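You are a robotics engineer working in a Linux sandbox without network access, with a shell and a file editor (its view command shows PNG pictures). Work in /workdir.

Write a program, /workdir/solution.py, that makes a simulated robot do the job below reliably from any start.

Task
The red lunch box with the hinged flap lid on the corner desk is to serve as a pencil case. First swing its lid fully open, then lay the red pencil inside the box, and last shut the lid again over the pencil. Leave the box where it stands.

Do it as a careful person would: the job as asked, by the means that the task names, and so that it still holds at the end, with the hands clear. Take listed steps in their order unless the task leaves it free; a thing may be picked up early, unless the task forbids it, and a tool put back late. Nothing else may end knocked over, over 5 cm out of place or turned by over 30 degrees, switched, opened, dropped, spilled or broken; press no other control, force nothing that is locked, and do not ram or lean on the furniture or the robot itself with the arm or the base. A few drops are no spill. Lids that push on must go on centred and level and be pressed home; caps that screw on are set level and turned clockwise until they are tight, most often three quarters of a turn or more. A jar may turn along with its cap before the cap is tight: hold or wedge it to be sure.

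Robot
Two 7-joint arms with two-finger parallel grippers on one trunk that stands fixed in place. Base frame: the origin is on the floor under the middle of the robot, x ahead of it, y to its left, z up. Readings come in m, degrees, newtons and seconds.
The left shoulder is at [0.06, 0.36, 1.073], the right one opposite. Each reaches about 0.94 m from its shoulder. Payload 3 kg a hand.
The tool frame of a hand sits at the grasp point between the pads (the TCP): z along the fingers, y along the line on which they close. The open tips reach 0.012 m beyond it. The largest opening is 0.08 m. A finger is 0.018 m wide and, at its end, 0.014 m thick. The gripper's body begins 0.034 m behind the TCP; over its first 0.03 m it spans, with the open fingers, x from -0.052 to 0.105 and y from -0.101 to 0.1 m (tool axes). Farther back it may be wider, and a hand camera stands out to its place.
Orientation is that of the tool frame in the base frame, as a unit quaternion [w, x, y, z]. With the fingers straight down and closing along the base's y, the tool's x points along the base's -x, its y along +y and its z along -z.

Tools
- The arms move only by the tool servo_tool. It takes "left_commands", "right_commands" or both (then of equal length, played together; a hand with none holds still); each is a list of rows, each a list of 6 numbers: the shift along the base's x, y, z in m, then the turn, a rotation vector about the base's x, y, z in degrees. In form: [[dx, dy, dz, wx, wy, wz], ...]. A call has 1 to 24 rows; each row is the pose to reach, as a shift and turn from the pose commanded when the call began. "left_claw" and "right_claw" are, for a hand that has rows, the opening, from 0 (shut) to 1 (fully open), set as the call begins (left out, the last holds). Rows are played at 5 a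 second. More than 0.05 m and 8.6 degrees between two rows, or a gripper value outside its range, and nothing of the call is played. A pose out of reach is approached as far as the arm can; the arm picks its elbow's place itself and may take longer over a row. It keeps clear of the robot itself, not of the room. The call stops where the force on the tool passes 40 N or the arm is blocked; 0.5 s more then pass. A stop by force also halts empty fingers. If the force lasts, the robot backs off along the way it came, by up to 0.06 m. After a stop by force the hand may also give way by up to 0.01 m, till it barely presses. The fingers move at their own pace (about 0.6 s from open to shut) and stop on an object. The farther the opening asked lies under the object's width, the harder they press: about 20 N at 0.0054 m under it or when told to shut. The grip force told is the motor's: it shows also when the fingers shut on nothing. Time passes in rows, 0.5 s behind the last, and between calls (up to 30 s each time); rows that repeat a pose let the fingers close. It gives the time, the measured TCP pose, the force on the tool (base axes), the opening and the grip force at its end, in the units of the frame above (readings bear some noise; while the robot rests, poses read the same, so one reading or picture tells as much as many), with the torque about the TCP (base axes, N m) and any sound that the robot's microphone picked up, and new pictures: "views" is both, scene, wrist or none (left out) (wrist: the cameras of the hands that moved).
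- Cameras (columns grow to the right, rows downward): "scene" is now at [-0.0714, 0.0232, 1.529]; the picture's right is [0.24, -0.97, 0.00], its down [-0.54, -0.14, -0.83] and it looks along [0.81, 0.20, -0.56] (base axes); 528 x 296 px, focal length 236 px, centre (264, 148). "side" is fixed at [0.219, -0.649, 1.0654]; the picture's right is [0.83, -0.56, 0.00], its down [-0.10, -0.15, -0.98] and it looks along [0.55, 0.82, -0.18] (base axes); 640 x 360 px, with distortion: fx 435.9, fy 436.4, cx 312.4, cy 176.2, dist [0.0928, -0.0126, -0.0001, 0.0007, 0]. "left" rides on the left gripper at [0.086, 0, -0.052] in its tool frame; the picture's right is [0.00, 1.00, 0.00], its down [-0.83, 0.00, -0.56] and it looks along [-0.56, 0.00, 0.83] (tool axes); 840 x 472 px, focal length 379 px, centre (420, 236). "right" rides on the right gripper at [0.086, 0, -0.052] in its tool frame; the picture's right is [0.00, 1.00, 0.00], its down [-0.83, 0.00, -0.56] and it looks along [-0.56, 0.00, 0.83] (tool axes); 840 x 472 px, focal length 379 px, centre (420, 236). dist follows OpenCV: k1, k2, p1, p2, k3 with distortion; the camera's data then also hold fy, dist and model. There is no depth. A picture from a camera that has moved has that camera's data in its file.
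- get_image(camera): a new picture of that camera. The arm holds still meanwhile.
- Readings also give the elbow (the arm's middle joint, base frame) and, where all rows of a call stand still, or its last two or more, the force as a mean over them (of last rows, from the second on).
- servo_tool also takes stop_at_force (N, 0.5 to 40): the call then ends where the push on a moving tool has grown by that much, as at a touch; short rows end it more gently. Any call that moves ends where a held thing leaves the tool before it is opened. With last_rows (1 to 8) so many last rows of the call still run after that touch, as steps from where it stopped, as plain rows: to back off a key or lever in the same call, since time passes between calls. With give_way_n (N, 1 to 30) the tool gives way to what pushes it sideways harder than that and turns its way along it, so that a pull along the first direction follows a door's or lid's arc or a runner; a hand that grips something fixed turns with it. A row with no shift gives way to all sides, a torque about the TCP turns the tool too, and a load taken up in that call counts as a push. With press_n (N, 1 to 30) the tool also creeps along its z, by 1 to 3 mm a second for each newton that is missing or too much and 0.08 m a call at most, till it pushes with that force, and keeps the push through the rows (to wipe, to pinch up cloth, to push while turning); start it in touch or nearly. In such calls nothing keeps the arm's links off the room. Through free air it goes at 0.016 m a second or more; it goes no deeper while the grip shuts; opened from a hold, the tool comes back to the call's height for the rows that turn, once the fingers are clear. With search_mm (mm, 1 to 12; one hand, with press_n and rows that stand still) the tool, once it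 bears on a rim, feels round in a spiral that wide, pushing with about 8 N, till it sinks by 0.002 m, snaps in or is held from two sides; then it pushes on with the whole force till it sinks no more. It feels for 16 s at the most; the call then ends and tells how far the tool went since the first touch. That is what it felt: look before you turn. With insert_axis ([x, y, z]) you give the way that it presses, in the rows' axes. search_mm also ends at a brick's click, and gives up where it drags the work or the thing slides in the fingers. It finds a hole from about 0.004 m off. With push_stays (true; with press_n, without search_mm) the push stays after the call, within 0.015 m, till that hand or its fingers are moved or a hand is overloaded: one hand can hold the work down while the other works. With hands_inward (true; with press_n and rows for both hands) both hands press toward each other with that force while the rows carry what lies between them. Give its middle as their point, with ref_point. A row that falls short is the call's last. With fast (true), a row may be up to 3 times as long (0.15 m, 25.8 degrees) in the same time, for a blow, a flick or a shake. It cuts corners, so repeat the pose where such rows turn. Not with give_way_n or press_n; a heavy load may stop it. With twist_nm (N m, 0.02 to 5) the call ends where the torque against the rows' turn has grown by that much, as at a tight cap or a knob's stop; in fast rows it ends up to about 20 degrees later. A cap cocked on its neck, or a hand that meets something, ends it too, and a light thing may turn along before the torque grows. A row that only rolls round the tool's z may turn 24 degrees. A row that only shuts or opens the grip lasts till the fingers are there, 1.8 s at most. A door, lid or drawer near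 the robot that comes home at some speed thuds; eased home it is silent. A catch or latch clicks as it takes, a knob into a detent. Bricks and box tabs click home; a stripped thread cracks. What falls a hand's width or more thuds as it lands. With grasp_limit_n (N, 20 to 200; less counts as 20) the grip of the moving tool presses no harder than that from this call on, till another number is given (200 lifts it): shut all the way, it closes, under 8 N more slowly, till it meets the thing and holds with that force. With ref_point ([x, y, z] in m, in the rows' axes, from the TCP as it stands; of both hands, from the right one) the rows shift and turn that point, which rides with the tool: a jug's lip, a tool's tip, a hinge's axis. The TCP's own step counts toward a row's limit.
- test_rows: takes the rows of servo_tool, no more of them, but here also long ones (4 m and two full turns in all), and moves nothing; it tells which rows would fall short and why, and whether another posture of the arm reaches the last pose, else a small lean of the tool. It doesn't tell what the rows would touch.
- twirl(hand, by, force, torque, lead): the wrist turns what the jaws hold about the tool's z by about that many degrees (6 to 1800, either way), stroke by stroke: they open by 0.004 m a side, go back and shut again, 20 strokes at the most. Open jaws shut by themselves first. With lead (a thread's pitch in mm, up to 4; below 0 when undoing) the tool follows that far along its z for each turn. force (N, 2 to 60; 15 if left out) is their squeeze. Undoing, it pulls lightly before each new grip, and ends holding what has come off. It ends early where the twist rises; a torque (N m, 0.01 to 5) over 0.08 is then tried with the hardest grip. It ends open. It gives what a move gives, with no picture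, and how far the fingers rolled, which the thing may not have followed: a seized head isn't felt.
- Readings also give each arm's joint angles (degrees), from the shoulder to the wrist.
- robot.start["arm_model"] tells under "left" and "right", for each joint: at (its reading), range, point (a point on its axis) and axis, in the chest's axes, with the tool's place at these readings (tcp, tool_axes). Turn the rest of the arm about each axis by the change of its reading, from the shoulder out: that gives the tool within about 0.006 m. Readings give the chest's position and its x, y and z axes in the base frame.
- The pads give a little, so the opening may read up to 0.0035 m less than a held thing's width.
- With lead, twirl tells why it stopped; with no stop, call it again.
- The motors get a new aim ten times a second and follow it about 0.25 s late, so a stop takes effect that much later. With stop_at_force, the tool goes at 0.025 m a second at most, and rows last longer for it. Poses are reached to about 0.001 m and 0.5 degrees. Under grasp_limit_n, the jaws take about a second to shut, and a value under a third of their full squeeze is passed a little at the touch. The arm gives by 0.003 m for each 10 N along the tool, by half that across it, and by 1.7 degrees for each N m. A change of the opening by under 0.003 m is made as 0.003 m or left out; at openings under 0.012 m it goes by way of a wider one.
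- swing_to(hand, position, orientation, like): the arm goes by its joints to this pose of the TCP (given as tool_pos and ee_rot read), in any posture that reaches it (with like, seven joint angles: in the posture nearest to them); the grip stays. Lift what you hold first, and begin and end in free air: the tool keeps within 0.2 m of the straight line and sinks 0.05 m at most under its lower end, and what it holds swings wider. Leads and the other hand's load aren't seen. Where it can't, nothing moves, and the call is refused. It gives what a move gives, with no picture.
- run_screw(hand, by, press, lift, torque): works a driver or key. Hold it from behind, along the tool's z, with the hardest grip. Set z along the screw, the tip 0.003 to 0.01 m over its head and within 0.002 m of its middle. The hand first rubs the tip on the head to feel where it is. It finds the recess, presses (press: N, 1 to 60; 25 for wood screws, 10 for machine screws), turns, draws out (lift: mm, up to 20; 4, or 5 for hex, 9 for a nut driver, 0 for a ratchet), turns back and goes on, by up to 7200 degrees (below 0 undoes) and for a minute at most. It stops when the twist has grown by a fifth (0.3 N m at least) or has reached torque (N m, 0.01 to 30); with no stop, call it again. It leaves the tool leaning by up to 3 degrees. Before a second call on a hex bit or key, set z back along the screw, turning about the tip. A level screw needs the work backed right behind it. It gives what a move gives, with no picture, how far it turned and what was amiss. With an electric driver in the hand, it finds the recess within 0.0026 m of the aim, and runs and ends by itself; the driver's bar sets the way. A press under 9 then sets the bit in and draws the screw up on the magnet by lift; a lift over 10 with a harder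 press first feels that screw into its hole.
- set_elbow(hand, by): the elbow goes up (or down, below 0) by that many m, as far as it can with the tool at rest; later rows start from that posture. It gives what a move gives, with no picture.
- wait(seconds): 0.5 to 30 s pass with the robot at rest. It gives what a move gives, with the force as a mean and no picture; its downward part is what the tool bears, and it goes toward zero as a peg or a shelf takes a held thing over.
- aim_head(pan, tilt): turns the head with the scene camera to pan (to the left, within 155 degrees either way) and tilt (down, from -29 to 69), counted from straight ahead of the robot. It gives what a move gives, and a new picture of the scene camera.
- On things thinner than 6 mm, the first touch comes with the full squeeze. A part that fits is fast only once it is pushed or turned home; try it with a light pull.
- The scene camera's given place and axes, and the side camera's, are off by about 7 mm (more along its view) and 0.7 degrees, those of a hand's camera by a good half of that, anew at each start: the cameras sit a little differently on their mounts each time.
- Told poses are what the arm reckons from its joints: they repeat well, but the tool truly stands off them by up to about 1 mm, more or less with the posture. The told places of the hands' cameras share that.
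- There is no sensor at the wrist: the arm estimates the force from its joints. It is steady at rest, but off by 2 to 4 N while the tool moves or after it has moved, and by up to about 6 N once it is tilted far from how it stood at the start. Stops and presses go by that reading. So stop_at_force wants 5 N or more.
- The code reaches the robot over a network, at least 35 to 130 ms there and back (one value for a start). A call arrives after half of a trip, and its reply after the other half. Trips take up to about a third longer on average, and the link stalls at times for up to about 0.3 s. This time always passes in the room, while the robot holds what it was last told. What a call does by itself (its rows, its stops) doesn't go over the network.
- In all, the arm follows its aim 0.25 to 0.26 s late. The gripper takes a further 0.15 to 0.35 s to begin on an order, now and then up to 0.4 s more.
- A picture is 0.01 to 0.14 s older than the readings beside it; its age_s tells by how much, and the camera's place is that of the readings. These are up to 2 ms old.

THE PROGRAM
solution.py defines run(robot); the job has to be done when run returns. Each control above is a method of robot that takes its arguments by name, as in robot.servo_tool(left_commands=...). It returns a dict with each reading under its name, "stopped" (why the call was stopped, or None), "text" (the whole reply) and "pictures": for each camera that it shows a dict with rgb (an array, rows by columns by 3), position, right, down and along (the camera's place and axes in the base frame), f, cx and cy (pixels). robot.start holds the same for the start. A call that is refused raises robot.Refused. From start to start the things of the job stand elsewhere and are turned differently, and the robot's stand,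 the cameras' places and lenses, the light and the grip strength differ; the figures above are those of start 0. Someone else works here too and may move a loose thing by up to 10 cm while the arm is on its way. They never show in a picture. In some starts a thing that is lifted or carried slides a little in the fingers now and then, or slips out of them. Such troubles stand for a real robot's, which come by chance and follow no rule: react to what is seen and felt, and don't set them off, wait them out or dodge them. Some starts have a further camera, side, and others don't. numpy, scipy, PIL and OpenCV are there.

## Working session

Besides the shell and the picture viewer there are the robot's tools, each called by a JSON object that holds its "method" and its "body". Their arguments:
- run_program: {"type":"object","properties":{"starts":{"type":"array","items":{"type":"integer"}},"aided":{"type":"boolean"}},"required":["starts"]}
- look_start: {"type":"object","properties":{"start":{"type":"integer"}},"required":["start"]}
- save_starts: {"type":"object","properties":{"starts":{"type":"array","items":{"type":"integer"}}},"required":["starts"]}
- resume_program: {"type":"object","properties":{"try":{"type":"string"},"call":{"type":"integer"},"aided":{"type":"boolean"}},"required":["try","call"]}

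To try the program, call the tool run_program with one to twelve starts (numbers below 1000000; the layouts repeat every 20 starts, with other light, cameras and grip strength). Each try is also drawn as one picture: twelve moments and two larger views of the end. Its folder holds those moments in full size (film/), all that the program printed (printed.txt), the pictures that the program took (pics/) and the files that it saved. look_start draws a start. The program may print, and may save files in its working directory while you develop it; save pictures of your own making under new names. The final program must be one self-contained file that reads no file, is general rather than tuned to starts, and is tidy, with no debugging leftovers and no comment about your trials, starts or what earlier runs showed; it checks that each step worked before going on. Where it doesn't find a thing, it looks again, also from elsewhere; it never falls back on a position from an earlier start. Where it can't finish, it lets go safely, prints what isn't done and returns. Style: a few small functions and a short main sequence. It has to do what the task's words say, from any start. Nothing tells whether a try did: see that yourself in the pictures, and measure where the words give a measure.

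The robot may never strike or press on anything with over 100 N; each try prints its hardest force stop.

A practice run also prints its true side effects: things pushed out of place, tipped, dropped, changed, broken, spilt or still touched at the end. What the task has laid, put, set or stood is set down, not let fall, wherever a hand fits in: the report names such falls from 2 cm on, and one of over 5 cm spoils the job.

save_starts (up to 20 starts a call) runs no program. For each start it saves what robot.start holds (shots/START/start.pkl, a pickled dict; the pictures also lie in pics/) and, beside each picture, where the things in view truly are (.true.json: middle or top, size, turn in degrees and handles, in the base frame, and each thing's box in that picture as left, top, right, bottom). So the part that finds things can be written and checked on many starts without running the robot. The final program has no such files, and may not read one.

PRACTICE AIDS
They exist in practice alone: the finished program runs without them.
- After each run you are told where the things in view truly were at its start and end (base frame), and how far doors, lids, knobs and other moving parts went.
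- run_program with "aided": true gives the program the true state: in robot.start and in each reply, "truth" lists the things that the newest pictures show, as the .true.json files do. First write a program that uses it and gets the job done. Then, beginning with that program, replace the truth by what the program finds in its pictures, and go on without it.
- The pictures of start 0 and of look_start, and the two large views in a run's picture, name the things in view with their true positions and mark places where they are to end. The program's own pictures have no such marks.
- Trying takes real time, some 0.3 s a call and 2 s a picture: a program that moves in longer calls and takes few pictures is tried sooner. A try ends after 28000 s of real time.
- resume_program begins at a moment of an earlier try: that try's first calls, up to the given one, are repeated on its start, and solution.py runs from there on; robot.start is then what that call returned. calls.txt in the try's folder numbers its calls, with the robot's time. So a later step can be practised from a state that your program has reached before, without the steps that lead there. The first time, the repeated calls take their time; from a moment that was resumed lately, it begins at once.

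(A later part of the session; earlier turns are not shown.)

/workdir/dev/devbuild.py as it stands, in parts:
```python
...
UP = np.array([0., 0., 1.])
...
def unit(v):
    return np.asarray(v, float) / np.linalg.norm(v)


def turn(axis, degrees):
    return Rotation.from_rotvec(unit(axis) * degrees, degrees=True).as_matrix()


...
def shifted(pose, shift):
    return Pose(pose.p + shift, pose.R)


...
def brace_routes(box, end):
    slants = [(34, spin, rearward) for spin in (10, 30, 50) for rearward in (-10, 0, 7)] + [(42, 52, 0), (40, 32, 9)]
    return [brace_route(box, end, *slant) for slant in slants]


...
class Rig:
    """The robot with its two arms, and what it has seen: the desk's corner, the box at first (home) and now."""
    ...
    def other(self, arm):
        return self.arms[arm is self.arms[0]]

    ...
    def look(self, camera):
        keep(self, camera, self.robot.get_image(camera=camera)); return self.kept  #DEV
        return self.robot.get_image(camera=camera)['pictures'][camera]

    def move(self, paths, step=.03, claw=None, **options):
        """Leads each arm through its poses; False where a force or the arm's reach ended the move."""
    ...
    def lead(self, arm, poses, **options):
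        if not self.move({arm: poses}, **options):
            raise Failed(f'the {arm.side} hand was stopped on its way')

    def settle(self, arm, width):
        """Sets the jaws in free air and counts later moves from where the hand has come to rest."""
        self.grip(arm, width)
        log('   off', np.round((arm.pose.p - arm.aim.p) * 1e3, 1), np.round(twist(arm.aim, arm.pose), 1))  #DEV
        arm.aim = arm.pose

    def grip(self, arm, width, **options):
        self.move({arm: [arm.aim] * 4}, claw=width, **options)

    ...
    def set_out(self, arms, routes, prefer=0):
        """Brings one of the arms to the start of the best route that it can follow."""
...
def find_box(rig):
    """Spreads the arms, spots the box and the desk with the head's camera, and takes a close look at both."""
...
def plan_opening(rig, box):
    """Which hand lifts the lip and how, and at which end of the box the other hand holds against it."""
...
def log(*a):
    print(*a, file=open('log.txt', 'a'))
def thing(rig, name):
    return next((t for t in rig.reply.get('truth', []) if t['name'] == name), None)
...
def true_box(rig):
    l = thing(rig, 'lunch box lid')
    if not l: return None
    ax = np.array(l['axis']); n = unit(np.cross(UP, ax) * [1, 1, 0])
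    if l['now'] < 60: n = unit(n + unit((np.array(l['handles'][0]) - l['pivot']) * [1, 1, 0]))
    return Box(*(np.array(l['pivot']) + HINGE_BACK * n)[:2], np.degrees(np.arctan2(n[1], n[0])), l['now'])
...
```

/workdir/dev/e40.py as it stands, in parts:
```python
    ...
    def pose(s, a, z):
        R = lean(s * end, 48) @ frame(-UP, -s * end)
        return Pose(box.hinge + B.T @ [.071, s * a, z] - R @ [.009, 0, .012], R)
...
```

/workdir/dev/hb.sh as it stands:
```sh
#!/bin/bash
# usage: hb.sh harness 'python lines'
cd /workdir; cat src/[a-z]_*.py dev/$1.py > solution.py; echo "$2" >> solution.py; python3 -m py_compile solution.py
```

```bash
cd /workdir; cat > dev/h2.py <<'EOF'
def frame_of(rig):
    l = thing(rig, 'lunch box lid')
    piv, ax, h = np.array(l['pivot']), np.array(l['axis']), np.array(l['handles'][0])
    return piv, ax, h, l['now']
def probe(rig):
    box = rig.box
    score, end, hook = plan_opening(rig, box)
    lifter, hook = rig.set_out([hook.arm], [hook.route], prefer=.05)
    rig.look(lifter.side)
    rig.lead(lifter, hook.poses[1:2], step=.02, claw=.08); rig.settle(lifter, .08)
    rig.lead(lifter, hook.poses[2:], step=.004)
    rig.grip(lifter, .05, grasp_limit_n=32)
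    holder, brace = rig.set_out([rig.other(lifter)], brace_routes(box, end))
    R = brace.poses[2].R
    corner = min(([x, y, .012] for x in (-.009, .009) for y in (-.014, .014)), key=lambda c: (end + .1 * UP) @ (R @ c))
    B = np.array([box.front, end, UP])
    rig.lead(holder, brace.poses[1:2], step=.02, claw=0); rig.settle(holder, 0)
    idle = holder.force
    log('PROBE', np.round(B @ R[:, 2], 2), np.round(B @ R[:, 0], 2), corner)
    for z in ZS:
        for x in XS:
            out = shifted(brace.poses[2], (x - .108) * box.front + (z + .005) * UP + .006 * end)
            rig.move({holder: [out]}, step=.01)
            depth = .012
            for _ in range(4):
                rig.move({holder: [shifted(out, -depth * end)]}, step=.004)
                f = (holder.force - idle) @ end
                if f > 7: break
                depth += min(.006, (11 - f) * .001)
            piv, ax, h, now = frame_of(rig); ax = ax * np.sign(ax @ end)
            c = holder.pose.p + holder.pose.R @ corner
            fr = unit(h - piv - ax * ((h - piv) @ ax)); fr = turn(ax, 0) @ fr; up = np.cross(fr, ax); up *= np.sign(up[2]); C = np.array([fr, ax, up])
            log('   P', x, z, 'H', np.round(B @ (holder.force - idle)), 'c', np.round(C @ (c - piv) * 1e3, 1), 'level', np.round(B @ (c - piv) * 1e3, 1), 'ax', np.round(np.degrees(B @ ax)[[0, 2]], 1))
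            rig.move({holder: [out]}, step=.01)
    rig.move({holder: [shifted(holder.aim, .025 * end), brace.poses[0]]})
def run(robot):
    rig = Rig(robot); find_box(rig); rig.box = true_box(rig) or rig.box
    probe(rig)
EOF
bash dev/hb.sh h2 'XS=(.09,.1,.108,.114,.12,.126,.132); ZS=(-.004,-.012,-.02,-.028)'; grep -h 'head\|opening' runs/100_start50010/log.txt 2>/dev/null | head -3; cat dev/cs.py | head -30
```

```text
import glob,re,sys
for r in sys.argv[1:]:
  for d in sorted(glob.glob(f'/workdir/runs/{r}_start*')):
    try: L=open(d+'/log.txt').read().split('\n')
    except: continue
    out=[]
    for l in L:
        m=re.findall(r'(-?\d+),(-?\d+)/(-?\d+)/(-?\d+)/(-?[\d.]+)',l)
        if len(m)>=2 and l.startswith('    '):
            a=re.search(r'\(\((-?[\d.]+),',l); ok=a and float(a.group(1))>1
            out.append(f"{'OK' if ok else 'no'}:{max(int(x[1]) for x in m)}/{max(int(x[2]) for x in m)}")
    print(d.split('/')[-1],*out)
```

{"method": "run_program", "body": {"starts": [0], "aided": true}}

```text
start 0: the program ran to its end; ended at 154 s after 139 calls; force stops 0; side effects: lunch box is still touched; lunch box lid is still touched; picture: runs/103_start0/film.png
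truly, at the start (base frame, m): lunch box lid middle [0.753, -0.151, 0.797], turned to -0.0 degrees (shut 0.0, open 105.0); pencil middle [0.686, 0.051, 0.734], turned -30.0 degrees; circuit sketch middle [0.657, 0.114, 0.73], its own corners [[0.549, 0.132, 0.73], [0.631, 0.008, 0.73], [0.764, 0.096, 0.73], [0.683, 0.22, 0.73]], 100% lying open; memory card box middle [0.769, 0.281, 0.741], turned 20.0 degrees; coaster middle [0.769, 0.281, 0.732], turned 0.0 degrees
truly, at the end (base frame, m): lunch box lid middle [0.755, -0.144, 0.797], turned to -0.0 degrees (shut 0.0, open 105.0); pencil middle [0.686, 0.051, 0.734], turned -30.0 degrees; lunch box middle [0.755, -0.142, 0.752], turned -5.0 degrees; timing sketch middle [0.712, -0.118, 0.73], its own corners [[0.69, -0.27, 0.73], [0.841, -0.202, 0.73], [0.733, 0.035, 0.73], [0.583, -0.034, 0.731]], 100% lying open; pen middle [0.921, -0.25, 0.734], turned 0.0 degrees; fleece wrap middle [0.82, -0.512, 0.79], its own corners [[1.117, -0.591, 0.765], [0.635, -0.237, 0.658], [0.739, -0.497, 0.42], [1.018, -0.633, 0.594]], 17% lying open; circuit sketch middle [0.657, 0.114, 0.73], its own corners [[0.549, 0.132, 0.73], [0.631, 0.008, 0.73], [0.764, 0.096, 0.73], [0.683, 0.22, 0.73]], 100% lying open; office chair seat middle [0.965, -0.426, 0.556], turned to -0.0 degrees (shut 0.0, open 360.0); test wire middle [0.884, 0.134, 0.731]; mug middle [0.897, 0.132, 0.773], turned 170.0 degrees; mug cover middle [0.915, 0.129, 0.834], turned 0.0 degrees
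truly, parts that move: lunch box lid turns from 0 (shut) to 105 (open) degrees: -0 at the start, -0 to -0 on the way, -0 at the end; office chair seat turns from 0 (shut) to 360 (open) degrees: -0 at the start, -0 to -0 on the way, -0 at the end
```

```bash
cd /workdir; grep 'PROBE\|^   P\|!!' runs/103_*/log.txt | cut -c1-200
```

```text
PROBE [ 0.12 -0.64 -0.76] [-0.78  0.41 -0.47] [-0.009, 0.014, 0.012]
   P 0.09 -0.004 H [-0.  9.  1.] c [ 95.3 102.   -9.6] level [ 91.1 106.   -3.9] ax [-2.5  0.6]
   P 0.1 -0.004 H [-2.  9.  1.] c [105.8 102.  -10.6] level [101.8 106.5  -3.6] ax [-2.5  0.6]
   P 0.108 -0.004 H [-1. 10.  1.] c [113.9 103.3 -11.2] level [109.8 108.1  -3.8] ax [-2.5  0.6]
   P 0.114 -0.004 H [-2. 12.  0.] c [120.6  98.1 -14.1] level [115.8 104.4  -5.4] ax [-3.   1.1]
   P 0.12 -0.004 H [0. 7. 1.] c [126.8  92.9 -15. ] level [122.3  99.7  -6. ] ax [-3.   1.7]
   !! None ['left hand out of reach, approached as far as the arm can: row 1 (row 1: the arm would meet the other arm; short by 0.003 m and 0.0 degrees)']
   !! None ['left hand out of reach, approached as far as the arm can: row 1 (row 1: the arm would meet the other arm; short by 0.003 m and 0.0 degrees)']
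   P 0.126 -0.004 H [-0.  4.  1.] c [132.7  90.6 -16.8] level [129.3  96.5  -6.7] ax [-2.5  2.9]
   !! None ['left hand out of reach, approached as far as the arm can: row 2 (row 2: the arm would meet the other arm; short by 0.005 m and 0.0 degrees)']
   !! None ['left hand out of reach, approached as far as the arm can: row 2 (row 2: the arm would meet the other arm; short by 0.006 m and 0.0 degrees)']
   !! None ['left hand out of reach, approached as far as the arm can: row 1 (row 1: the arm would meet the other arm; short by 0.004 m and 0.0 degrees)']
   P 0.132 -0.004 H [1. 0. 1.] c [137.   90.3 -18.3] level [132.7  97.8  -8.9] ax [-3.   2.3]
   P 0.09 -0.012 H [-1.  8.  0.] c [ 95.9 100.2 -23.8] level [ 91.4 105.8 -15.7] ax [-3.   2.3]
   P 0.1 -0.012 H [-0.  7.  1.] c [105.9 100.  -25.4] level [101.4 106.3 -15.9] ax [-3.   2.9]
   P 0.108 -0.012 H [-1. 12.  2.] c [114.7  98.5 -26.4] level [109.3 106.4 -16.6] ax [-3.6  2.9]
   P 0.114 -0.012 H [-2. 11.  2.] c [119.7  94.9 -27. ] level [115.5 102.  -17.2] ax [-3.   2.9]
   P 0.12 -0.012 H [-1. 11.  4.] c [126.2  89.1 -26.1] level [121.3  97.8 -15.4] ax [-3.6  3.4]
   P 0.126 -0.012 H [-2. 12.  3.] c [133.4  88.3 -25.7] level [128.5  97.4 -14.7] ax [-3.6  3.4]
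   P 0.132 -0.012 H [-1.  8.  4.] c [138.3  87.8 -25.7] level [133.4  97.3 -14.6] ax [-3.6  3.4]
   P 0.09 -0.02 H [-1. 10.  2.] c [ 96.9  99.1 -33.8] level [ 90.7 107.2 -24.7] ax [-4.2  2.9]
   P 0.1 -0.02 H [-1. 11.  2.] c [108.1  98.5 -34.7] level [101.8 107.6 -24.1] ax [-4.2  3.4]
   P 0.108 -0.02 H [-1.  9.  3.] c [116.   96.8 -32.6] level [109.8 106.2 -22.8] ax [-4.2  2.9]
   P 0.114 -0.02 H [-1.  8.  4.] c [121.9  95.3 -32.8] level [115.8 105.2 -22.8] ax [-4.2  2.9]
   P 0.12 -0.02 H [0. 9. 3.] c [128.   95.8 -32.6] level [121.9 106.1 -22.4] ax [-4.2  2.9]
   P 0.126 -0.02 H [-1.  9.  4.] c [134.5  95.1 -32.8] level [128.4 105.8 -22.3] ax [-4.2  2.9]
   P 0.132 -0.02 H [-1.  8.  4.] c [141.1  95.  -32. ] level [134.9 106.2 -21.2] ax [-4.2  2.9]
   P 0.09 -0.028 H [-1. 11.  7.] c [100.2 101.5 -37.3] level [ 91.7 111.8 -27.9] ax [-5.3  2.9]
   P 0.1 -0.028 H [-2. 10.  8.] c [110.2 103.  -38.9] level [102.7 113.3 -29. ] ax [-4.7  2.9]
   P 0.108 -0.028 H [-3. 12.  8.] c [117.4 103.6 -39.5] level [109.9 114.5 -29.2] ax [-4.7  2.9]
   P 0.114 -0.028 H [-5. 12.  7.] c [123.6 102.4 -38.6] level [116.1 113.8 -28.2] ax [-4.7  2.9]
   !! stopped in row 2 (right hand): the held thing left the tool; the commanded pose is now the measured one []
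   P 0.12 -0.028 H [-2.  9.  8.] c [135.1  95.1 -30.1] level [125.8 108.5 -24.4] ax [-5.9  0. ]
   P 0.126 -0.028 H [-3. 10.  8.] c [142.6  92.6 -30.2] level [131.3 109.3 -24.1] ax [-7.  0.]
   P 0.132 -0.028 H [-2.  8.  9.] c [152.6  92.9 -30.9] level [140.2 112.1 -24.4] ax [-7.6  0. ]
```

```bash
cd /workdir; bash dev/hb.sh h1 'GOAL=None; TESTS=[dict(verbose=1, x=.098)]*4'
```

```text
(no output)
```

{"method": "run_program", "body": {"starts": [50010,58018,28014,101,117,77], "aided": true}}

```text
start 50010: the program ran to its end; ended at 257 s after 157 calls; force stops 3, the hardest at 40 N; side effects: none; picture: runs/104_start50010/film.png
truly, at the start (base frame, m): lunch box lid middle [0.765, -0.197, 0.797], turned to -0.0 degrees (shut 0.0, open 105.0); pencil middle [0.764, 0.098, 0.734], turned -139.0 degrees; circuit sketch middle [0.707, 0.114, 0.73], its own corners [[0.599, 0.132, 0.73], [0.681, 0.008, 0.73], [0.814, 0.096, 0.73], [0.733, 0.22, 0.73]], 100% lying open; memory card box middle [0.819, 0.281, 0.741], turned 20.0 degrees; mug cover middle [0.965, 0.129, 0.834], turned 0.0 degrees; coaster middle [0.819, 0.281, 0.732], turned 0.0 degrees
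truly, at the end (base frame, m): lunch box lid middle [0.751, -0.202, 0.801], turned to 2.6 degrees (shut 0.0, open 105.0); pencil middle [0.764, 0.098, 0.734], turned -139.0 degrees; timing sketch middle [0.766, -0.121, 0.73], its own corners [[0.744, -0.273, 0.73], [0.895, -0.205, 0.73], [0.788, 0.032, 0.73], [0.637, -0.036, 0.731]], 100% lying open; lunch box middle [0.75, -0.203, 0.752], turned 139.0 degrees; pen middle [0.971, -0.25, 0.734], turned 0.0 degrees; mug cover middle [0.965, 0.129, 0.834], turned 0.0 degrees; circuit sketch middle [0.707, 0.114, 0.73], its own corners [[0.599, 0.132, 0.73], [0.681, 0.008, 0.73], [0.814, 0.096, 0.73], [0.733, 0.22, 0.73]], 100% lying open; mug middle [0.947, 0.132, 0.773], turned 170.0 degrees; test wire middle [0.934, 0.134, 0.731]; fleece wrap middle [0.87, -0.511, 0.79], its own corners [[1.167, -0.591, 0.765], [0.685, -0.237, 0.658], [0.789, -0.497, 0.42], [1.068, -0.633, 0.594]], 17% lying open; memory card box middle [0.819, 0.281, 0.741], turned 20.0 degrees; coaster middle [0.819, 0.281, 0.732], turned 0.0 degrees
truly, parts that move: lunch box lid turns from 0 (shut) to 105 (open) degrees: -0 at the start, -0 to 5 on the way, 2.6 at the end; office chair seat turns from 0 (shut) to 360 (open) degrees: -0 at the start, -0 to -0 on the way, -0 at the end

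start 58018: the program ran to its end; ended at 237 s after 151 calls; force stops 0; side effects: none; picture: runs/104_start58018/film.png
truly, at the start (base frame, m): lunch box lid middle [0.754, -0.211, 0.797], turned to -0.0 degrees (shut 0.0, open 105.0); pencil middle [0.746, 0.133, 0.734], turned -172.0 degrees; lunch box middle [0.753, -0.213, 0.752], turned 153.0 degrees; timing sketch middle [0.762, -0.168, 0.73], its own corners [[0.741, -0.321, 0.73], [0.891, -0.252, 0.73], [0.782, -0.016, 0.73], [0.633, -0.084, 0.731]], 100% lying open
truly, at the end (base frame, m): lunch box lid middle [0.744, -0.183, 0.797], turned to -0.0 degrees (shut 0.0, open 105.0); pencil middle [0.746, 0.133, 0.734], turned -172.0 degrees; timing sketch middle [0.76, -0.168, 0.73], its own corners [[0.737, -0.321, 0.73], [0.888, -0.254, 0.73], [0.782, -0.016, 0.73], [0.632, -0.083, 0.731]], 100% lying open; lunch box middle [0.743, -0.185, 0.752], turned 150.0 degrees; circuit sketch middle [0.707, 0.064, 0.73], its own corners [[0.599, 0.082, 0.73], [0.681, -0.042, 0.73], [0.814, 0.046, 0.73], [0.733, 0.17, 0.731]], 100% lying open; mug cover middle [0.965, 0.079, 0.834], turned 0.0 degrees; mug middle [0.947, 0.082, 0.773], turned 170.0 degrees; test wire middle [0.934, 0.084, 0.731]; pen middle [0.971, -0.3, 0.734], turned 0.0 degrees; memory card box middle [0.819, 0.231, 0.741], turned 20.0 degrees; coaster middle [0.819, 0.231, 0.732], turned 0.0 degrees
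truly, parts that move: lunch box lid turns from 0 (shut) to 105 (open) degrees: -0 at the start, -0 to 0.2 on the way, -0 at the end

start 28014: the program ran to its end; ended at 276 s after 178 calls; force stops 1, the hardest at 41 N; side effects: none; picture: runs/104_start28014/film.png
truly, at the start (base frame, m): lunch box lid middle [0.716, -0.044, 0.797], turned to -0.0 degrees (shut 0.0, open 105.0); pencil middle [0.709, 0.283, 0.734], turned -49.0 degrees; lunch box middle [0.715, -0.046, 0.752], turned 150.0 degrees
truly, at the end (base frame, m): lunch box lid middle [0.714, -0.023, 0.797], turned to -0.0 degrees (shut 0.0, open 105.0); pencil middle [0.709, 0.283, 0.734], turned -49.0 degrees; timing sketch middle [0.761, -0.015, 0.73], its own corners [[0.737, -0.167, 0.73], [0.888, -0.102, 0.73], [0.785, 0.137, 0.73], [0.634, 0.071, 0.73]], 100% lying open; lunch box middle [0.713, -0.025, 0.752], turned 148.0 degrees; circuit sketch middle [0.707, 0.214, 0.73], its own corners [[0.599, 0.232, 0.73], [0.681, 0.108, 0.73], [0.814, 0.196, 0.73], [0.733, 0.32, 0.73]], 100% lying open; mug cover middle [0.965, 0.229, 0.834], turned 0.0 degrees; test wire middle [0.934, 0.234, 0.731]; mug middle [0.947, 0.232, 0.773], turned 170.0 degrees; pen middle [0.971, -0.15, 0.734], turned 0.0 degrees; memory card box middle [0.819, 0.381, 0.741], turned 20.0 degrees; coaster middle [0.819, 0.381, 0.732], turned 0.0 degrees
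truly, parts that move: lunch box lid turns from 0 (shut) to 105 (open) degrees: -0 at the start, -0 to 0.4 on the way, -0 at the end

start 101: the program ran to its end; ended at 274 s after 177 calls; force stops 0; side effects: none; picture: runs/104_start101/film.png
truly, at the start (base frame, m): lunch box lid middle [0.865, -0.106, 0.797], turned to -0.0 degrees (shut 0.0, open 105.0); pencil middle [0.752, 0.128, 0.734], turned -142.0 degrees; circuit sketch middle [0.757, 0.114, 0.73], its own corners [[0.649, 0.132, 0.731], [0.731, 0.008, 0.73], [0.864, 0.096, 0.73], [0.783, 0.22, 0.731]], 100% lying open
truly, at the end (base frame, m): lunch box lid middle [0.862, -0.111, 0.801], turned to 2.6 degrees (shut 0.0, open 105.0); pencil middle [0.752, 0.128, 0.734], turned -142.0 degrees; lunch box middle [0.862, -0.109, 0.752], turned -10.0 degrees; timing sketch middle [0.808, -0.12, 0.73], its own corners [[0.776, -0.271, 0.73], [0.931, -0.214, 0.73], [0.841, 0.03, 0.73], [0.686, -0.027, 0.731]], 100% lying open; pen middle [1.021, -0.25, 0.734], turned 0.0 degrees; fleece wrap middle [0.92, -0.511, 0.79], its own corners [[1.217, -0.591, 0.765], [0.735, -0.237, 0.658], [0.839, -0.497, 0.42], [1.118, -0.633, 0.594]], 17% lying open; circuit sketch middle [0.757, 0.114, 0.73], its own corners [[0.649, 0.132, 0.731], [0.731, 0.008, 0.73], [0.864, 0.096, 0.73], [0.783, 0.22, 0.731]], 100% lying open; mug cover middle [1.015, 0.129, 0.834], turned 0.0 degrees; mug middle [0.997, 0.132, 0.773], turned 170.0 degrees; test wire middle [0.984, 0.134, 0.731]; office chair seat middle [1.065, -0.426, 0.556], turned to -0.0 degrees (shut 0.0, open 360.0)
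truly, parts that move: lunch box lid turns from 0 (shut) to 105 (open) degrees: -0 at the start, -0 to 5.6 on the way, 2.6 at the end; office chair seat turns from 0 (shut) to 360 (open) degrees: -0 at the start, -0 to -0 on the way, -0 at the end

start 117: the program ran to its end; ended at 266 s after 171 calls; force stops 1, the hardest at 40 N; side effects: none; picture: runs/104_start117/film.png
truly, at the start (base frame, m): lunch box lid middle [0.837, -0.017, 0.797], turned to -0.0 degrees (shut 0.0, open 105.0); pencil middle [0.678, 0.291, 0.734], turned 18.0 degrees; fleece wrap middle [0.87, -0.411, 0.79], its own corners [[1.167, -0.491, 0.765], [0.685, -0.137, 0.658], [0.789, -0.397, 0.42], [1.068, -0.533, 0.594]], 17% lying open; timing sketch middle [0.762, -0.018, 0.73], its own corners [[0.741, -0.171, 0.73], [0.891, -0.102, 0.73], [0.782, 0.134, 0.73], [0.633, 0.065, 0.731]], 100% lying open; circuit sketch middle [0.707, 0.214, 0.73], its own corners [[0.599, 0.232, 0.73], [0.681, 0.108, 0.73], [0.814, 0.196, 0.73], [0.733, 0.32, 0.73]], 100% lying open
truly, at the end (base frame, m): lunch box lid middle [0.822, -0.001, 0.797], turned to -0.0 degrees (shut 0.0, open 105.0); pencil middle [0.678, 0.291, 0.734], turned 18.0 degrees; lunch box middle [0.822, -0.004, 0.752], turned -179.0 degrees; timing sketch middle [0.763, -0.018, 0.73], its own corners [[0.739, -0.171, 0.73], [0.891, -0.104, 0.73], [0.786, 0.134, 0.73], [0.635, 0.068, 0.731]], 100% lying open; mug cover middle [0.965, 0.229, 0.834], turned 0.0 degrees; mug middle [0.947, 0.232, 0.773], turned 170.0 degrees; test wire middle [0.934, 0.234, 0.731]; circuit sketch middle [0.707, 0.214, 0.73], its own corners [[0.599, 0.232, 0.73], [0.681, 0.108, 0.73], [0.814, 0.196, 0.73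], [0.733, 0.32, 0.73]], 100% lying open; pen middle [0.971, -0.15, 0.734], turned 0.0 degrees; memory card box middle [0.819, 0.381, 0.741], turned 20.0 degrees; coaster middle [0.819, 0.381, 0.732], turned 0.0 degrees
truly, parts that move: lunch box lid turns from 0 (shut) to 105 (open) degrees: -0 at the start, -0 to 6.9 on the way, -0 at the end; office chair seat turns from 0 (shut) to 360 (open) degrees: -0 at the start, -0 to -0 on the way, -0 at the end

start 77: the program ran to its end; ended at 251 s after 162 calls; force stops 1, the hardest at 40 N; side effects: none; picture: runs/104_start77/film.png
truly, at the start (base frame, m): lunch box lid middle [0.837, -0.017, 0.797], turned to -0.0 degrees (shut 0.0, open 105.0); pencil middle [0.678, 0.291, 0.734], turned 18.0 degrees; circuit sketch middle [0.707, 0.214, 0.73], its own corners [[0.599, 0.232, 0.73], [0.681, 0.108, 0.73], [0.814, 0.196, 0.73], [0.733, 0.32, 0.73]], 100% lying open
truly, at the end (base frame, m): lunch box lid middle [0.816, 0.014, 0.797], turned to -0.0 degrees (shut 0.0, open 105.0); pencil middle [0.678, 0.291, 0.734], turned 18.0 degrees; lunch box top [0.816, 0.011, 0.734], turned 179.0 degrees; lunch box middle [0.816, 0.011, 0.752], turned 179.0 degrees; timing sketch middle [0.76, -0.019, 0.73], its own corners [[0.736, -0.171, 0.73], [0.887, -0.105, 0.73], [0.783, 0.133, 0.73], [0.632, 0.067, 0.731]], 100% lying open; mug cover middle [0.965, 0.229, 0.834], turned 0.0 degrees; mug middle [0.947, 0.232, 0.773], turned 170.0 degrees; test wire middle [0.934, 0.234, 0.731]; circuit sketch middle [0.707, 0.214, 0.73], its own corners [[0.599, 0.232, 0.73], [0.681, 0.108, 0.73], [0.814, 0.196, 0.73], [0.733, 0.32, 0.73]], 100% lying open; pen middle [0.971, -0.15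, 0.734], turned 0.0 degrees; memory card box middle [0.819, 0.381, 0.741], turned 20.0 degrees; coaster middle [0.819, 0.381, 0.732], turned 0.0 degrees
truly, parts that move: lunch box lid turns from 0 (shut) to 105 (open) degrees: -0 at the start, -0 to 0.1 on the way, -0 at the end; office chair seat turns from 0 (shut) to 360 (open) degrees: -0 at the start, -0 to -0 on the way, -0 at the end
```

```bash
cd /workdir; grep 'RESULT' runs/104_*/log.txt | cut -c1-200; grep -h 'TRIAL\|RESULT\|^   H\|!!' runs/104_start58018/log.txt | cut -c1-190
```

```text
runs/104_start101/log.txt:RESULT {'verbose': 1, 'x': 0.098} no V 20 L 12 k 12
runs/104_start101/log.txt:RESULT {'verbose': 1, 'x': 0.098} OK V 18 L 10 k 12
runs/104_start101/log.txt:RESULT {'verbose': 1, 'x': 0.098} OK V 20 L 10 k 10
runs/104_start101/log.txt:RESULT {'verbose': 1, 'x': 0.098} OK V 19 L 11 k 11
runs/104_start117/log.txt:RESULT {'verbose': 1, 'x': 0.098} no V 19 L 19 k 12
runs/104_start117/log.txt:RESULT {'verbose': 1, 'x': 0.098} no V 20 L 16 k 12
runs/104_start117/log.txt:RESULT {'verbose': 1, 'x': 0.098} OK V 19 L 17 k 11
runs/104_start117/log.txt:RESULT {'verbose': 1, 'x': 0.098} no V 18 L 18 k 12
runs/104_start28014/log.txt:RESULT {'verbose': 1, 'x': 0.098} no V 18 L 12 k 11
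runs/104_start28014/log.txt:RESULT {'verbose': 1, 'x': 0.098} no V 20 L 17 k 12
runs/104_start28014/log.txt:RESULT {'verbose': 1, 'x': 0.098} no V 20 L 18 k 12
runs/104_start28014/log.txt:RESULT {'verbose': 1, 'x': 0.098} no V 19 L 13 k 12
runs/104_start50010/log.txt:RESULT {'verbose': 1, 'x': 0.098} OK V 12 L 9 k 5
runs/104_start50010/log.txt:RESULT {'verbose': 1, 'x': 0.098} OK V 16 L 10 k 5
runs/104_start50010/log.txt:RESULT {'verbose': 1, 'x': 0.098} OK V 12 L 6 k 4
runs/104_start50010/log.txt:RESULT {'verbose': 1, 'x': 0.098} OK V 17 L 14 k 9
runs/104_start58018/log.txt:RESULT {'verbose': 1, 'x': 0.098} no V 16 L 13 k 6
runs/104_start58018/log.txt:RESULT {'verbose': 1, 'x': 0.098} no V 21 L 15 k 10
runs/104_start58018/log.txt:RESULT {'verbose': 1, 'x': 0.098} no V 21 L 18 k 12
runs/104_start58018/log.txt:RESULT {'verbose': 1, 'x': 0.098} no V 20 L 16 k 12
runs/104_start77/log.txt:RESULT {'verbose': 1, 'x': 0.098} no V 18 L 16 k 12
runs/104_start77/log.txt:RESULT {'verbose': 1, 'x': 0.098} no V 19 L 14 k 12
runs/104_start77/log.txt:RESULT {'verbose': 1, 'x': 0.098} no V 20 L 20 k 12
runs/104_start77/log.txt:RESULT {'verbose': 1, 'x': 0.098} no V 20 L 15 k 12
TRIAL {'verbose': 1, 'x': 0.098} head 63 right brace [ 0.   -0.67 -0.74] [-0.62  0.59 -0.53] [-0.009, -0.014, 0.012] hook [-0.14 -0.19 -0.97] 1 idle [ 0.6  0.4 -0.3] [-0.4 -0.8 -0.3]
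   H [0. 5. 1.] L [-0. -3. -0.] T [0.  0.1 0. ] c [100. 104. -11.] l [149.  -5.  -7.] piv [-2. -1.  1.] ax [-0.4  0.6] hz 7 w 59.2 up 0 -0.0
   H [-2.  8.  2.] L [ 3. -8. -1.] T [-0.2  0.1  0.2] c [100. 102. -12.] l [150.  -6.  -7.] piv [-3. -0.  1.] ax [-0.4  1.1] hz 8 w 59.2 up 1 0.0
   H [-5. 14.  7.] L [  6. -13.  -4.] T [-0.5 -0.1  0.2] c [101. 101. -11.] l [150.  -6.  -7.] piv [-4. -0.  0.] ax [-0.4  0.6] hz 7 w 59.2 up 1 0.0
   H [-5. 20. 11.] L [  6. -20.  -8.] T [-1.  -0.1  0.4] c [100. 100. -11.] l [149.  -6.  -7.] piv [-4. -0.  0.] ax [-0.4  0. ] hz 7 w 59.2 up 1 0.0
   H [-7. 22. 14.] L [  7. -23. -11.] T [-1.5 -0.2  0.3] c [100. 100. -11.] l [149.  -7.  -7.] piv [-5. -1.  0.] ax [-1.2  0. ] hz 7 w 59.2 up 1 0.1
   H [-6. 24. 16.] L [  7. -24. -13.] T [-1.6 -0.2  0.4] c [101.  99. -12.] l [149.  -6.  -7.] piv [-5. -1.  0.] ax [-1.2  0. ] hz 8 w 59.8 up 1 0.1
   H [-5. 24. 13.] L [  8. -24. -10.] T [-1.1 -0.2  0.3] c [104.  98. -19.] l [149.  -7. -11.] piv [-6. -3.  2.] ax [-2.4 -2.3] hz 15 w 59.8 up 6 0.1
RESULT {'verbose': 1, 'x': 0.098} no V 16 L 13 k 6
TRIAL {'verbose': 1, 'x': 0.098} head 62 right brace [ 0.   -0.67 -0.74] [-0.62  0.59 -0.53] [-0.009, -0.014, 0.012] hook [-0.14 -0.19 -0.97] 1 idle [ 0.4  0.4 -0.9] [-0.4  0.1  0.3]
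   H [-2.  3.  0.] L [ 1. -2. -0.] T [ 0.   0.1 -0. ] c [100. 103. -11.] l [149.  -8.  -8.] piv [-1.  0.  1.] ax [-0.7  0.6] hz 7 w 59.1 up 0 -0.0
   H [-3.  9.  3.] L [  4. -10.  -2.] T [ 0.2 -0.1  0.1] c [100. 102. -11.] l [149.  -8.  -7.] piv [-3.  1.  0.] ax [-0.7  0.6] hz 8 w 58.9 up 1 0.0
   H [-4. 12.  7.] L [  4. -13.  -4.] T [-0.5 -0.2  0.1] c [ 99. 102. -11.] l [150.  -6.  -7.] piv [-3. -1.  0.] ax [-0.7  0.6] hz 7 w 58.9 up 0 0.0
   H [-7. 20. 13.] L [  7. -20.  -9.] T [-1.1 -0.2  0.3] c [ 99. 101. -11.] l [149.  -6.  -8.] piv [-4. -1. -1.] ax [-0.7  0. ] hz 8 w 58.9 up 1 0.0
   H [-7. 22. 14.] L [  6. -22. -10.] T [-1.4 -0.2  0.3] c [ 99.  99. -11.] l [149.  -6.  -7.] piv [-4. -1. -1.] ax [-1.2  0. ] hz 8 w 59.4 up 1 0.1
   H [-5. 23.  9.] L [  5. -23.  -9.] T [-0.9 -0.2  0.6] c [104.  99. -19.] l [150.  -6.  -9.] piv [-6. -4. -1.] ax [-2.5  0. ] hz 12 w 59.8 up 4 0.1
   H [-7. 28. 13.] L [  8. -27.  -9.] T [-0.9 -0.   0.2] c [104.  98. -19.] l [150.  -7.  -9.] piv [-6. -3.  1.] ax [-2.5 -1.7] hz 12 w 59.8 up 4 0.1
   H [-7. 26. 15.] L [  9. -27.  -9.] T [-1.   0.1  0.1] c [104.  98. -20.] l [150.  -7.  -9.] piv [-6. -3.  2.] ax [-2.5 -1.7] hz 12 w 59.8 up 4 0.1
   H [-7. 30. 19.] L [ 10. -27. -13.] T [-1.  -0.2  0.1] c [104.  98. -20.] l [150.  -6.  -9.] piv [-7. -2.  3.] ax [-2.  -2.3] hz 13 w 60.1 up 5 0.1
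   H [-7. 28. 21.] L [  8. -26. -15.] T [-1.2 -0.4  0. ] c [104.  99. -20.] l [149.  -6.  -9.] piv [-7. -2.  4.] ax [-2.  -2.9] hz 14 w 60.1 up 6 0.1
   H [-8. 24. 16.] L [  7. -25. -11.] T [-1.1 -0.4  0.4] c [105.  99. -24.] l [149.  -5. -11.] piv [-7. -4.  9.] ax [-2.5 -6.3] hz 20 w 60.3 up 10 0.1
RESULT {'verbose': 1, 'x': 0.098} no V 21 L 15 k 10
TRIAL {'verbose': 1, 'x': 0.098} head 63 right brace [ 0.   -0.67 -0.74] [-0.62  0.59 -0.53] [-0.009, -0.014, 0.012] hook [-0.14 -0.19 -0.97] 1 idle [ 0.8  0.5 -0.4] [0.2 0.9 1.3]
   H [ 1.  4. -1.] L [ 1. -3. -0.] T [0.1 0.1 0. ] c [101. 103. -12.] l [150.  -7.  -7.] piv [-2. -0.  1.] ax [-0.7  1.1] hz 7 w 58.7 up 0 -0.0
   H [-2.  9.  3.] L [ 4. -8. -1.] T [-0.1  0.  -0.1] c [100. 102. -12.] l [150.  -6.  -8.] piv [-3. -0.  1.] ax [-0.7  1.1] hz 8 w 58.7 up 1 0.0
   H [-4. 14.  6.] L [  4. -13.  -4.] T [-0.7 -0.   0.2] c [100. 102. -12.] l [150.  -6.  -8.] piv [-4. -1.  1.] ax [-0.7  0.6] hz 8 w 58.7 up 1 0.0
   H [-7. 19. 12.] L [  7. -20.  -9.] T [-1.  -0.1  0.2] c [100. 100. -12.] l [149.  -7.  -8.] piv [-4. -1.  0.] ax [-1.4  0. ] hz 8 w 58.8 up 1 0.1
   H [-7. 21. 16.] L [  7. -22. -11.] T [-1.2 -0.2  0.3] c [101. 100. -12.] l [150.  -6.  -9.] piv [-5. -1. -1.] ax [-1.4  0. ] hz 9 w 59.1 up 1 0.1
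   H [-6. 22. 11.] L [  6. -21. -12.] T [-1.3 -0.2  0.3] c [104.  99. -18.] l [150.  -7.  -8.] piv [-6. -4. -1.] ax [-2.7  0. ] hz 11 w 59.5 up 4 0.1
   H [-9. 29. 16.] L [  8. -28. -12.] T [-1.3 -0.1  0.2] c [103.  99. -18.] l [150.  -6.  -8.] piv [-7. -5.  0.] ax [-2.7 -0.6] hz 10 w 59.7 up 3 0.1
   H [-8. 27. 17.] L [  7. -26. -13.] T [-1.2 -0.   0.3] c [104.  99. -18.] l [150.  -6.  -7.] piv [-7. -5.  0.] ax [-2.7 -0.6] hz 10 w 59.7 up 3 0.1
   H [-8. 28. 19.] L [  7. -26. -16.] T [-1.5 -0.1  0.2] c [104.  99. -19.] l [150.  -4.  -7.] piv [-8. -4.  2.] ax [-1.9 -1.7] hz 12 w 60.7 up 5 0.1
   H [-8. 29. 21.] L [  7. -26. -16.] T [-1.4 -0.1  0.2] c [104.  99. -18.] l [151.  -4.  -7.] piv [-8. -4.  2.] ax [-1.9 -2.3] hz 13 w 61.6 up 7 0.2
   H [-9. 30. 20.] L [  7. -27. -16.] T [-1.4 -0.2  0.1] c [104.  98. -19.] l [151.  -5.  -6.] piv [-8. -3.  3.] ax [-1.9 -2.9] hz 14 w 61.6 up 9 0.1
   H [-9. 29. 20.] L [  8. -26. -16.] T [-1.4 -0.3  0.1] c [104.  99. -19.] l [151.  -4.  -7.] piv [-8. -4.  3.] ax [-1.9 -2.9] hz 15 w 61.6 up 9 0.1
   H [-9. 30. 20.] L [  8. -27. -18.] T [-1.6 -0.4  0.1] c [104.  99. -20.] l [150.  -4.  -7.] piv [-8. -4.  3.] ax [-1.9 -3.4] hz 17 w 61.6 up 11 0.2
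RESULT {'verbose': 1, 'x': 0.098} no V 21 L 18 k 12
TRIAL {'verbose': 1, 'x': 0.098} head 61 right brace [ 0.   -0.67 -0.74] [-0.62  0.59 -0.53] [-0.009, -0.014, 0.012] hook [-0.14 -0.19 -0.97] 1 idle [ 1.2  1.1 -0.9] [ 0.9  0.1 -0.3]
   H [-1.  3.  1.] L [ 0. -1.  0.] T [-0.1 -0.1 -0. ] c [100. 104. -12.] l [150.  -7.  -7.] piv [-1. -0.  1.] ax [-0.8  1.1] hz 7 w 58.9 up 0 -0.0
   H [-3. 10.  2.] L [ 4. -9. -1.] T [-0.1 -0.1  0.2] c [100. 102. -12.] l [150.  -7.  -7.] piv [-2. -0.  1.] ax [-0.8  1.1] hz 7 w 58.9 up 1 0.0
   H [-5. 15.  6.] L [  4. -13.  -3.] T [-0.7 -0.1  0.3] c [100. 101. -12.] l [149.  -6.  -8.] piv [-3. -1.  0.] ax [-0.8  0.6] hz 7 w 58.9 up 0 0.0
   H [-7. 20. 10.] L [  6. -19.  -8.] T [-1.2 -0.3  0.3] c [ 99. 101. -11.] l [149.  -6.  -7.] piv [-4. -1.  0.] ax [-0.8  0. ] hz 7 w 58.9 up 0 0.1
   H [-7. 23. 17.] L [  6. -21. -11.] T [-1.7 -0.3  0.2] c [101.  99. -12.] l [150.  -7.  -7.] piv [-5. -2.  0.] ax [-1.3  0. ] hz 7 w 58.9 up 1 0.1
   H [-8. 24. 16.] L [  7. -23. -13.] T [-1.5 -0.4  0.3] c [100. 100. -14.] l [149.  -5.  -8.] piv [-5. -2. -1.] ax [-0.8  0. ] hz 10 w 60.4 up 3 0.1
   H [-6. 24. 10.] L [  5. -24.  -9.] T [-0.9 -0.3  0.6] c [103.  98. -21.] l [149.  -6.  -8.] piv [-5. -3. -1.] ax [-2.1  0. ] hz 12 w 60.4 up 5 0.1
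   H [-8. 29. 15.] L [  7. -28.  -9.] T [-0.9 -0.2  0.4] c [103.  98. -20.] l [150.  -5.  -7.] piv [-7. -2.  2.] ax [-1.3 -1.7] hz 12 w 60.4 up 6 0.1
   H [-8. 28. 18.] L [  7. -26. -12.] T [-1.2 -0.4  0.3] c [103.  97. -21.] l [149.  -6.  -7.] piv [-7. -2.  1.] ax [-1.3 -1.1] hz 11 w 60.6 up 4 0.1
   H [-10.  29.  20.] L [  8. -26. -13.] T [-1.3 -0.4  0.3] c [104.  97. -21.] l [150.  -5.  -7.] piv [-8. -1.  2.] ax [-1.3 -2.3] hz 13 w 61.3 up 7 0.1
   H [-9. 30. 20.] L [  8. -27. -12.] T [-1.3 -0.4  0.2] c [104.  97. -21.] l [150.  -5.  -7.] piv [-8. -1.  3.] ax [-1.3 -2.9] hz 14 w 61.6 up 8 0.1
   H [-9. 30. 20.] L [  7. -27. -15.] T [-1.5 -0.5  0.2] c [104.  97. -21.] l [150.  -5.  -7.] piv [-8. -1.  3.] ax [-1.3 -2.9] hz 15 w 61.6 up 9 0.1
   H [-9. 27. 18.] L [  7. -26. -16.] T [-1.8 -0.6  0.2] c [104.  98. -25.] l [149.  -5.  -7.] piv [-8. -2.  3.] ax [-1.3 -2.9] hz 17 w 61.8 up 11 0.2
RESULT {'verbose': 1, 'x': 0.098} no V 20 L 16 k 12
```

```bash
cd /workdir; for s in 101 117; do grep -h 'TRIAL\|RESULT\|^   H\|!!' runs/104_start$s/log.txt | cut -c1-170 | awk '/TRIAL/{n++;k=0} {k++} (n==1||n==3) && (k==1||k>4)'; done
```

```text
TRIAL {'verbose': 1, 'x': 0.098} head -96 right brace [ 0.12 -0.64 -0.76] [-0.78  0.41 -0.47] [-0.009, 0.014, 0.012] hook [-0.03 -0.19 -0.98] 1 idle [-2.7 -0.2 -0.4] [ 0.
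   H [-7. 17. 13.] L [  6. -21.  -4.] T [0.4 0.3 0. ] c [102.  99. -12.] l [151.  -6.  -7.] piv [ 3. -3.  0.] ax [-2.4  0. ] hz 8 w 59.7 up 0 0.1
   H [-7. 21. 15.] L [  8. -25. -10.] T [ 0.3 -0.1  0.1] c [101.  99. -12.] l [150.  -5.  -6.] piv [ 5. -3.  1.] ax [-2.4 -1.1] hz 9 w 60.4 up 2 0.1
   H [-9. 22. 17.] L [ 10. -26.  -8.] T [ 0.1 -0.1  0.2] c [101.  99. -12.] l [150.  -5.  -7.] piv [ 5. -3.  2.] ax [-2.4 -1.7] hz 10 w 61.1 up 3 0.1
   H [-7. 24. 16.] L [  8. -26.  -7.] T [0.1 0.1 0.1] c [101.  98. -12.] l [151.  -4.  -6.] piv [ 5. -3.  3.] ax [-2.4 -2.3] hz 10 w 61.7 up 4 0.1
   H [-7. 26. 17.] L [  9. -28.  -7.] T [ 0.2 -0.1 -0. ] c [102.  98. -12.] l [150.  -5.  -6.] piv [ 6. -5.  4.] ax [-3.  -2.9] hz 11 w 61.7 up 5 0.1
   H [-9. 28. 19.] L [ 11. -29.  -8.] T [ 0.4 -0.1 -0.1] c [102.  98. -13.] l [150.  -4.  -6.] piv [ 6. -5.  4.] ax [-3.  -2.9] hz 11 w 62.0 up 5 0.1
   H [-7. 26. 19.] L [  9. -26.  -9.] T [ 0.8 -0.1 -0.2] c [101.  98. -14.] l [150.  -4.  -6.] piv [ 6. -5.  5.] ax [-3.  -3.4] hz 12 w 62.0 up 6 0.1
   H [-6. 27. 19.] L [  9. -29. -11.] T [ 0.8 -0.1 -0.4] c [102.  98. -16.] l [150.  -4.  -6.] piv [ 6. -5.  6.] ax [-3. -4.] hz 14 w 62.0 up 8 0.3
   H [-7. 27. 19.] L [  7. -28. -11.] T [ 1.1  0.6 -0.4] c [102.  98. -18.] l [150.  -5.  -6.] piv [ 5. -6.  4.] ax [-3.5 -3.4] hz 15 w 62.0 up 9 0.3
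   H [-8. 27. 20.] L [  9. -30. -12.] T [ 1.2  0.5 -0.4] c [103.  97. -19.] l [150.  -5.  -6.] piv [ 5. -6.  5.] ax [-3.5 -4. ] hz 16 w 62.0 up 10 0.3
RESULT {'verbose': 1, 'x': 0.098} no V 20 L 12 k 12
TRIAL {'verbose': 1, 'x': 0.098} head -96 right brace [ 0.12 -0.64 -0.76] [-0.78  0.41 -0.47] [-0.009, 0.014, 0.012] hook [-0.03 -0.19 -0.98] 1 idle [-0.3 -1.3  0.2] [1.3
   H [-6. 18. 11.] L [  7. -20.  -8.] T [ 0.9  0.  -0.2] c [104.  99. -12.] l [150.  -7.  -7.] piv [ 3. -3. -1.] ax [-2.8  0. ] hz 9 w 59.4 up 2 0.1
   H [-7. 22. 14.] L [  7. -23.  -9.] T [ 0.7 -0.1 -0.2] c [103. 100. -12.] l [150.  -5.  -6.] piv [ 4. -3.  1.] ax [-2.2 -1.1] hz 9 w 61.1 up 3 0.1
   H [-6. 24. 14.] L [  9. -26.  -6.] T [ 0.4 -0.3 -0.2] c [104.  98. -12.] l [150.  -5.  -6.] piv [ 4. -3.  2.] ax [-2.8 -1.7] hz 9 w 61.4 up 3 0.1
   H [-7. 25. 18.] L [  9. -26.  -6.] T [ 0.3 -0.3 -0.2] c [103.  98. -12.] l [151.  -4.  -5.] piv [ 4. -2.  3.] ax [-2.2 -1.7] hz 9 w 61.7 up 4 0.1
   H [-8. 27. 19.] L [  7. -27.  -8.] T [ 0.4  0.2 -0.3] c [104.  98. -13.] l [150.  -5.  -5.] piv [ 5. -4.  4.] ax [-2.8 -2.3] hz 10 w 61.7 up 4 0.1
   H [-9. 28. 20.] L [  8. -29. -10.] T [ 0.4  0.1 -0.3] c [104.  98. -13.] l [150.  -5.  -6.] piv [ 5. -4.  4.] ax [-2.8 -2.9] hz 11 w 61.7 up 5 0.1
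   H [-8. 26. 19.] L [  8. -26. -10.] T [ 1.   0.2 -0.4] c [104.  98. -15.] l [150.  -5.  -6.] piv [ 5. -4.  4.] ax [-2.8 -2.9] hz 13 w 62.0 up 7 0.9
   H [-7. 27. 21.] L [  8. -30.   0.] T [ 0.1  0.2 -0.5] c [102.  97. -23.] l [149.  -5.  -7.] piv [ 6. -6.  3.] ax [-3.4 -2.3] hz 22 w 61.7 up 15 5.2
RESULT {'verbose': 1, 'x': 0.098} OK V 20 L 10 k 10
TRIAL {'verbose': 1, 'x': 0.098} head 91 left brace [ 0.12 -0.64 -0.76] [-0.78  0.41 -0.47] [-0.009, -0.014, 0.012] hook [-0.14 -0.19 -0.97] 1 idle [ 0.8 -0.7  0.2] [0.  
   H [-6. 18. 11.] L [  6. -19. -10.] T [-1.4 -0.2  0.4] c [101. 100. -14.] l [149.  -8.  -8.] piv [ 1. -0.  1.] ax [-1.1  1.1] hz 8 w 57.4 up 0 0.1
   H [-6. 23. 15.] L [  8. -21. -13.] T [-1.9 -0.2  0.5] c [101.  99. -16.] l [149.  -8.  -9.] piv [ 1. -0.  1.] ax [-1.1  1.1] hz 9 w 57.8 up 1 0.1
   H [-7. 26. 16.] L [  8. -23. -15.] T [-2.  -0.3  0.5] c [101.  98. -16.] l [149.  -7.  -8.] piv [ 2. -1.  0.] ax [-1.7  0.6] hz 9 w 58.9 up 1 0.1
   H [-8. 27. 17.] L [  9. -24. -17.] T [-1.9 -0.2  0.4] c [101.  98. -15.] l [149.  -6.  -7.] piv [ 2. -2. -1.] ax [-1.7  0. ] hz 9 w 59.9 up 2 0.2
   H [-8. 30. 19.] L [  8. -28. -19.] T [-1.5 -0.2  0.6] c [101.  98. -16.] l [150.  -4.  -8.] piv [ 3. -2.  1.] ax [-1.7 -1.1] hz 11 w 60.8 up 4 0.2
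   H [-9. 29. 19.] L [  8. -27. -18.] T [-1.6 -0.1  0.6] c [101.  99. -16.] l [150.  -4.  -7.] piv [ 3. -2.  2.] ax [-1.7 -1.7] hz 12 w 61.0 up 6 0.2
   H [-8. 28. 18.] L [  7. -26. -18.] T [-1.5 -0.3  0.7] c [102.  98. -17.] l [150.  -6.  -7.] piv [ 3. -2.  2.] ax [-2.3 -2.3] hz 13 w 61.0 up 7 0.2
   H [-8. 27. 18.] L [  8. -27. -18.] T [-1.5 -0.3  0.6] c [102.  98. -19.] l [149.  -5.  -8.] piv [ 3. -2.  2.] ax [-2.3 -2.3] hz 15 w 61.2 up 8 0.2
   H [-7. 27. 18.] L [  8. -26. -18.] T [-1.6 -0.5  0.6] c [103.  97. -21.] l [150.  -6.  -7.] piv [ 2. -2.  3.] ax [-2.3 -2.9] hz 16 w 61.6 up 10 0.2
   H [-8. 29. 19.] L [  9. -28. -18.] T [-1.9 -0.4  0.8] c [103.  97. -23.] l [150.  -5.  -7.] piv [ 2. -2.  3.] ax [-2.3 -2.9] hz 17 w 61.7 up 12 0.2
RESULT {'verbose': 1, 'x': 0.098} no V 19 L 19 k 12
TRIAL {'verbose': 1, 'x': 0.098} head 92 left brace [ 0.12 -0.64 -0.76] [-0.78  0.41 -0.47] [-0.009, -0.014, 0.012] hook [-0.14 -0.19 -0.97] 1 idle [-0.2 -0.5  0.4] [0.4 
   H [-8. 18. 11.] L [  8. -17.  -6.] T [-1.9  0.1  0.2] c [100. 100. -19.] l [150.  -9. -10.] piv [-0. -1.  3.] ax [-1.2  2.3] hz 10 w 56.4 up 0 0.1
   H [-6. 21. 13.] L [  5. -20.  -9.] T [-1.9 -0.3  0.4] c [101.  99. -19.] l [150.  -7.  -9.] piv [ 1. -2.  1.] ax [-1.8  1.1] hz 10 w 57.8 up 1 0.1
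   H [-8. 24. 14.] L [  5. -25. -11.] T [-1.9 -0.3  0.4] c [102.  98. -19.] l [150.  -7.  -8.] piv [ 1. -3.  0.] ax [-2.3  0.6] hz 9 w 58.7 up 1 0.1
   H [-9. 28. 17.] L [  8. -28. -13.] T [-1.4 -0.1  0.4] c [102.  98. -19.] l [150.  -6.  -8.] piv [ 2. -3. -1.] ax [-2.3  0. ] hz 10 w 59.9 up 3 0.1
   H [-8. 26. 17.] L [  8. -27. -14.] T [-1.3 -0.1  0.5] c [101.  98. -20.] l [150.  -6.  -8.] piv [ 3. -4.  0.] ax [-2.9  0. ] hz 10 w 59.9 up 3 0.1
   H [-8. 28. 18.] L [  7. -27. -16.] T [-1.4 -0.2  0.7] c [102.  97. -21.] l [150.  -7.  -8.] piv [ 3. -3.  1.] ax [-2.9 -1.1] hz 13 w 60.2 up 6 0.5
   H [-8. 27. 18.] L [  8. -27. -15.] T [-1.4 -0.2  0.6] c [101.  98. -21.] l [150.  -5.  -8.] piv [ 3. -3.  1.] ax [-2.3 -1.7] hz 13 w 60.4 up 6 0.9
   H [-9. 28. 19.] L [  9. -27. -17.] T [-1.4 -0.4  0.4] c [101.  98. -22.] l [150.  -5.  -7.] piv [ 3. -3.  2.] ax [-2.3 -2.3] hz 14 w 61.0 up 8 1.3
   H [-9. 24. 16.] L [ 10. -27.  -2.] T [-0.4 -0.3  0.2] c [ 99.  98. -33.] l [150.  -5.  -7.] piv [ 5. -7.  2.] ax [-4.1 -1.7] hz 25 w 61.6 up 20 6.9
RESULT {'verbose': 1, 'x': 0.098} OK V 19 L 17 k 11
```

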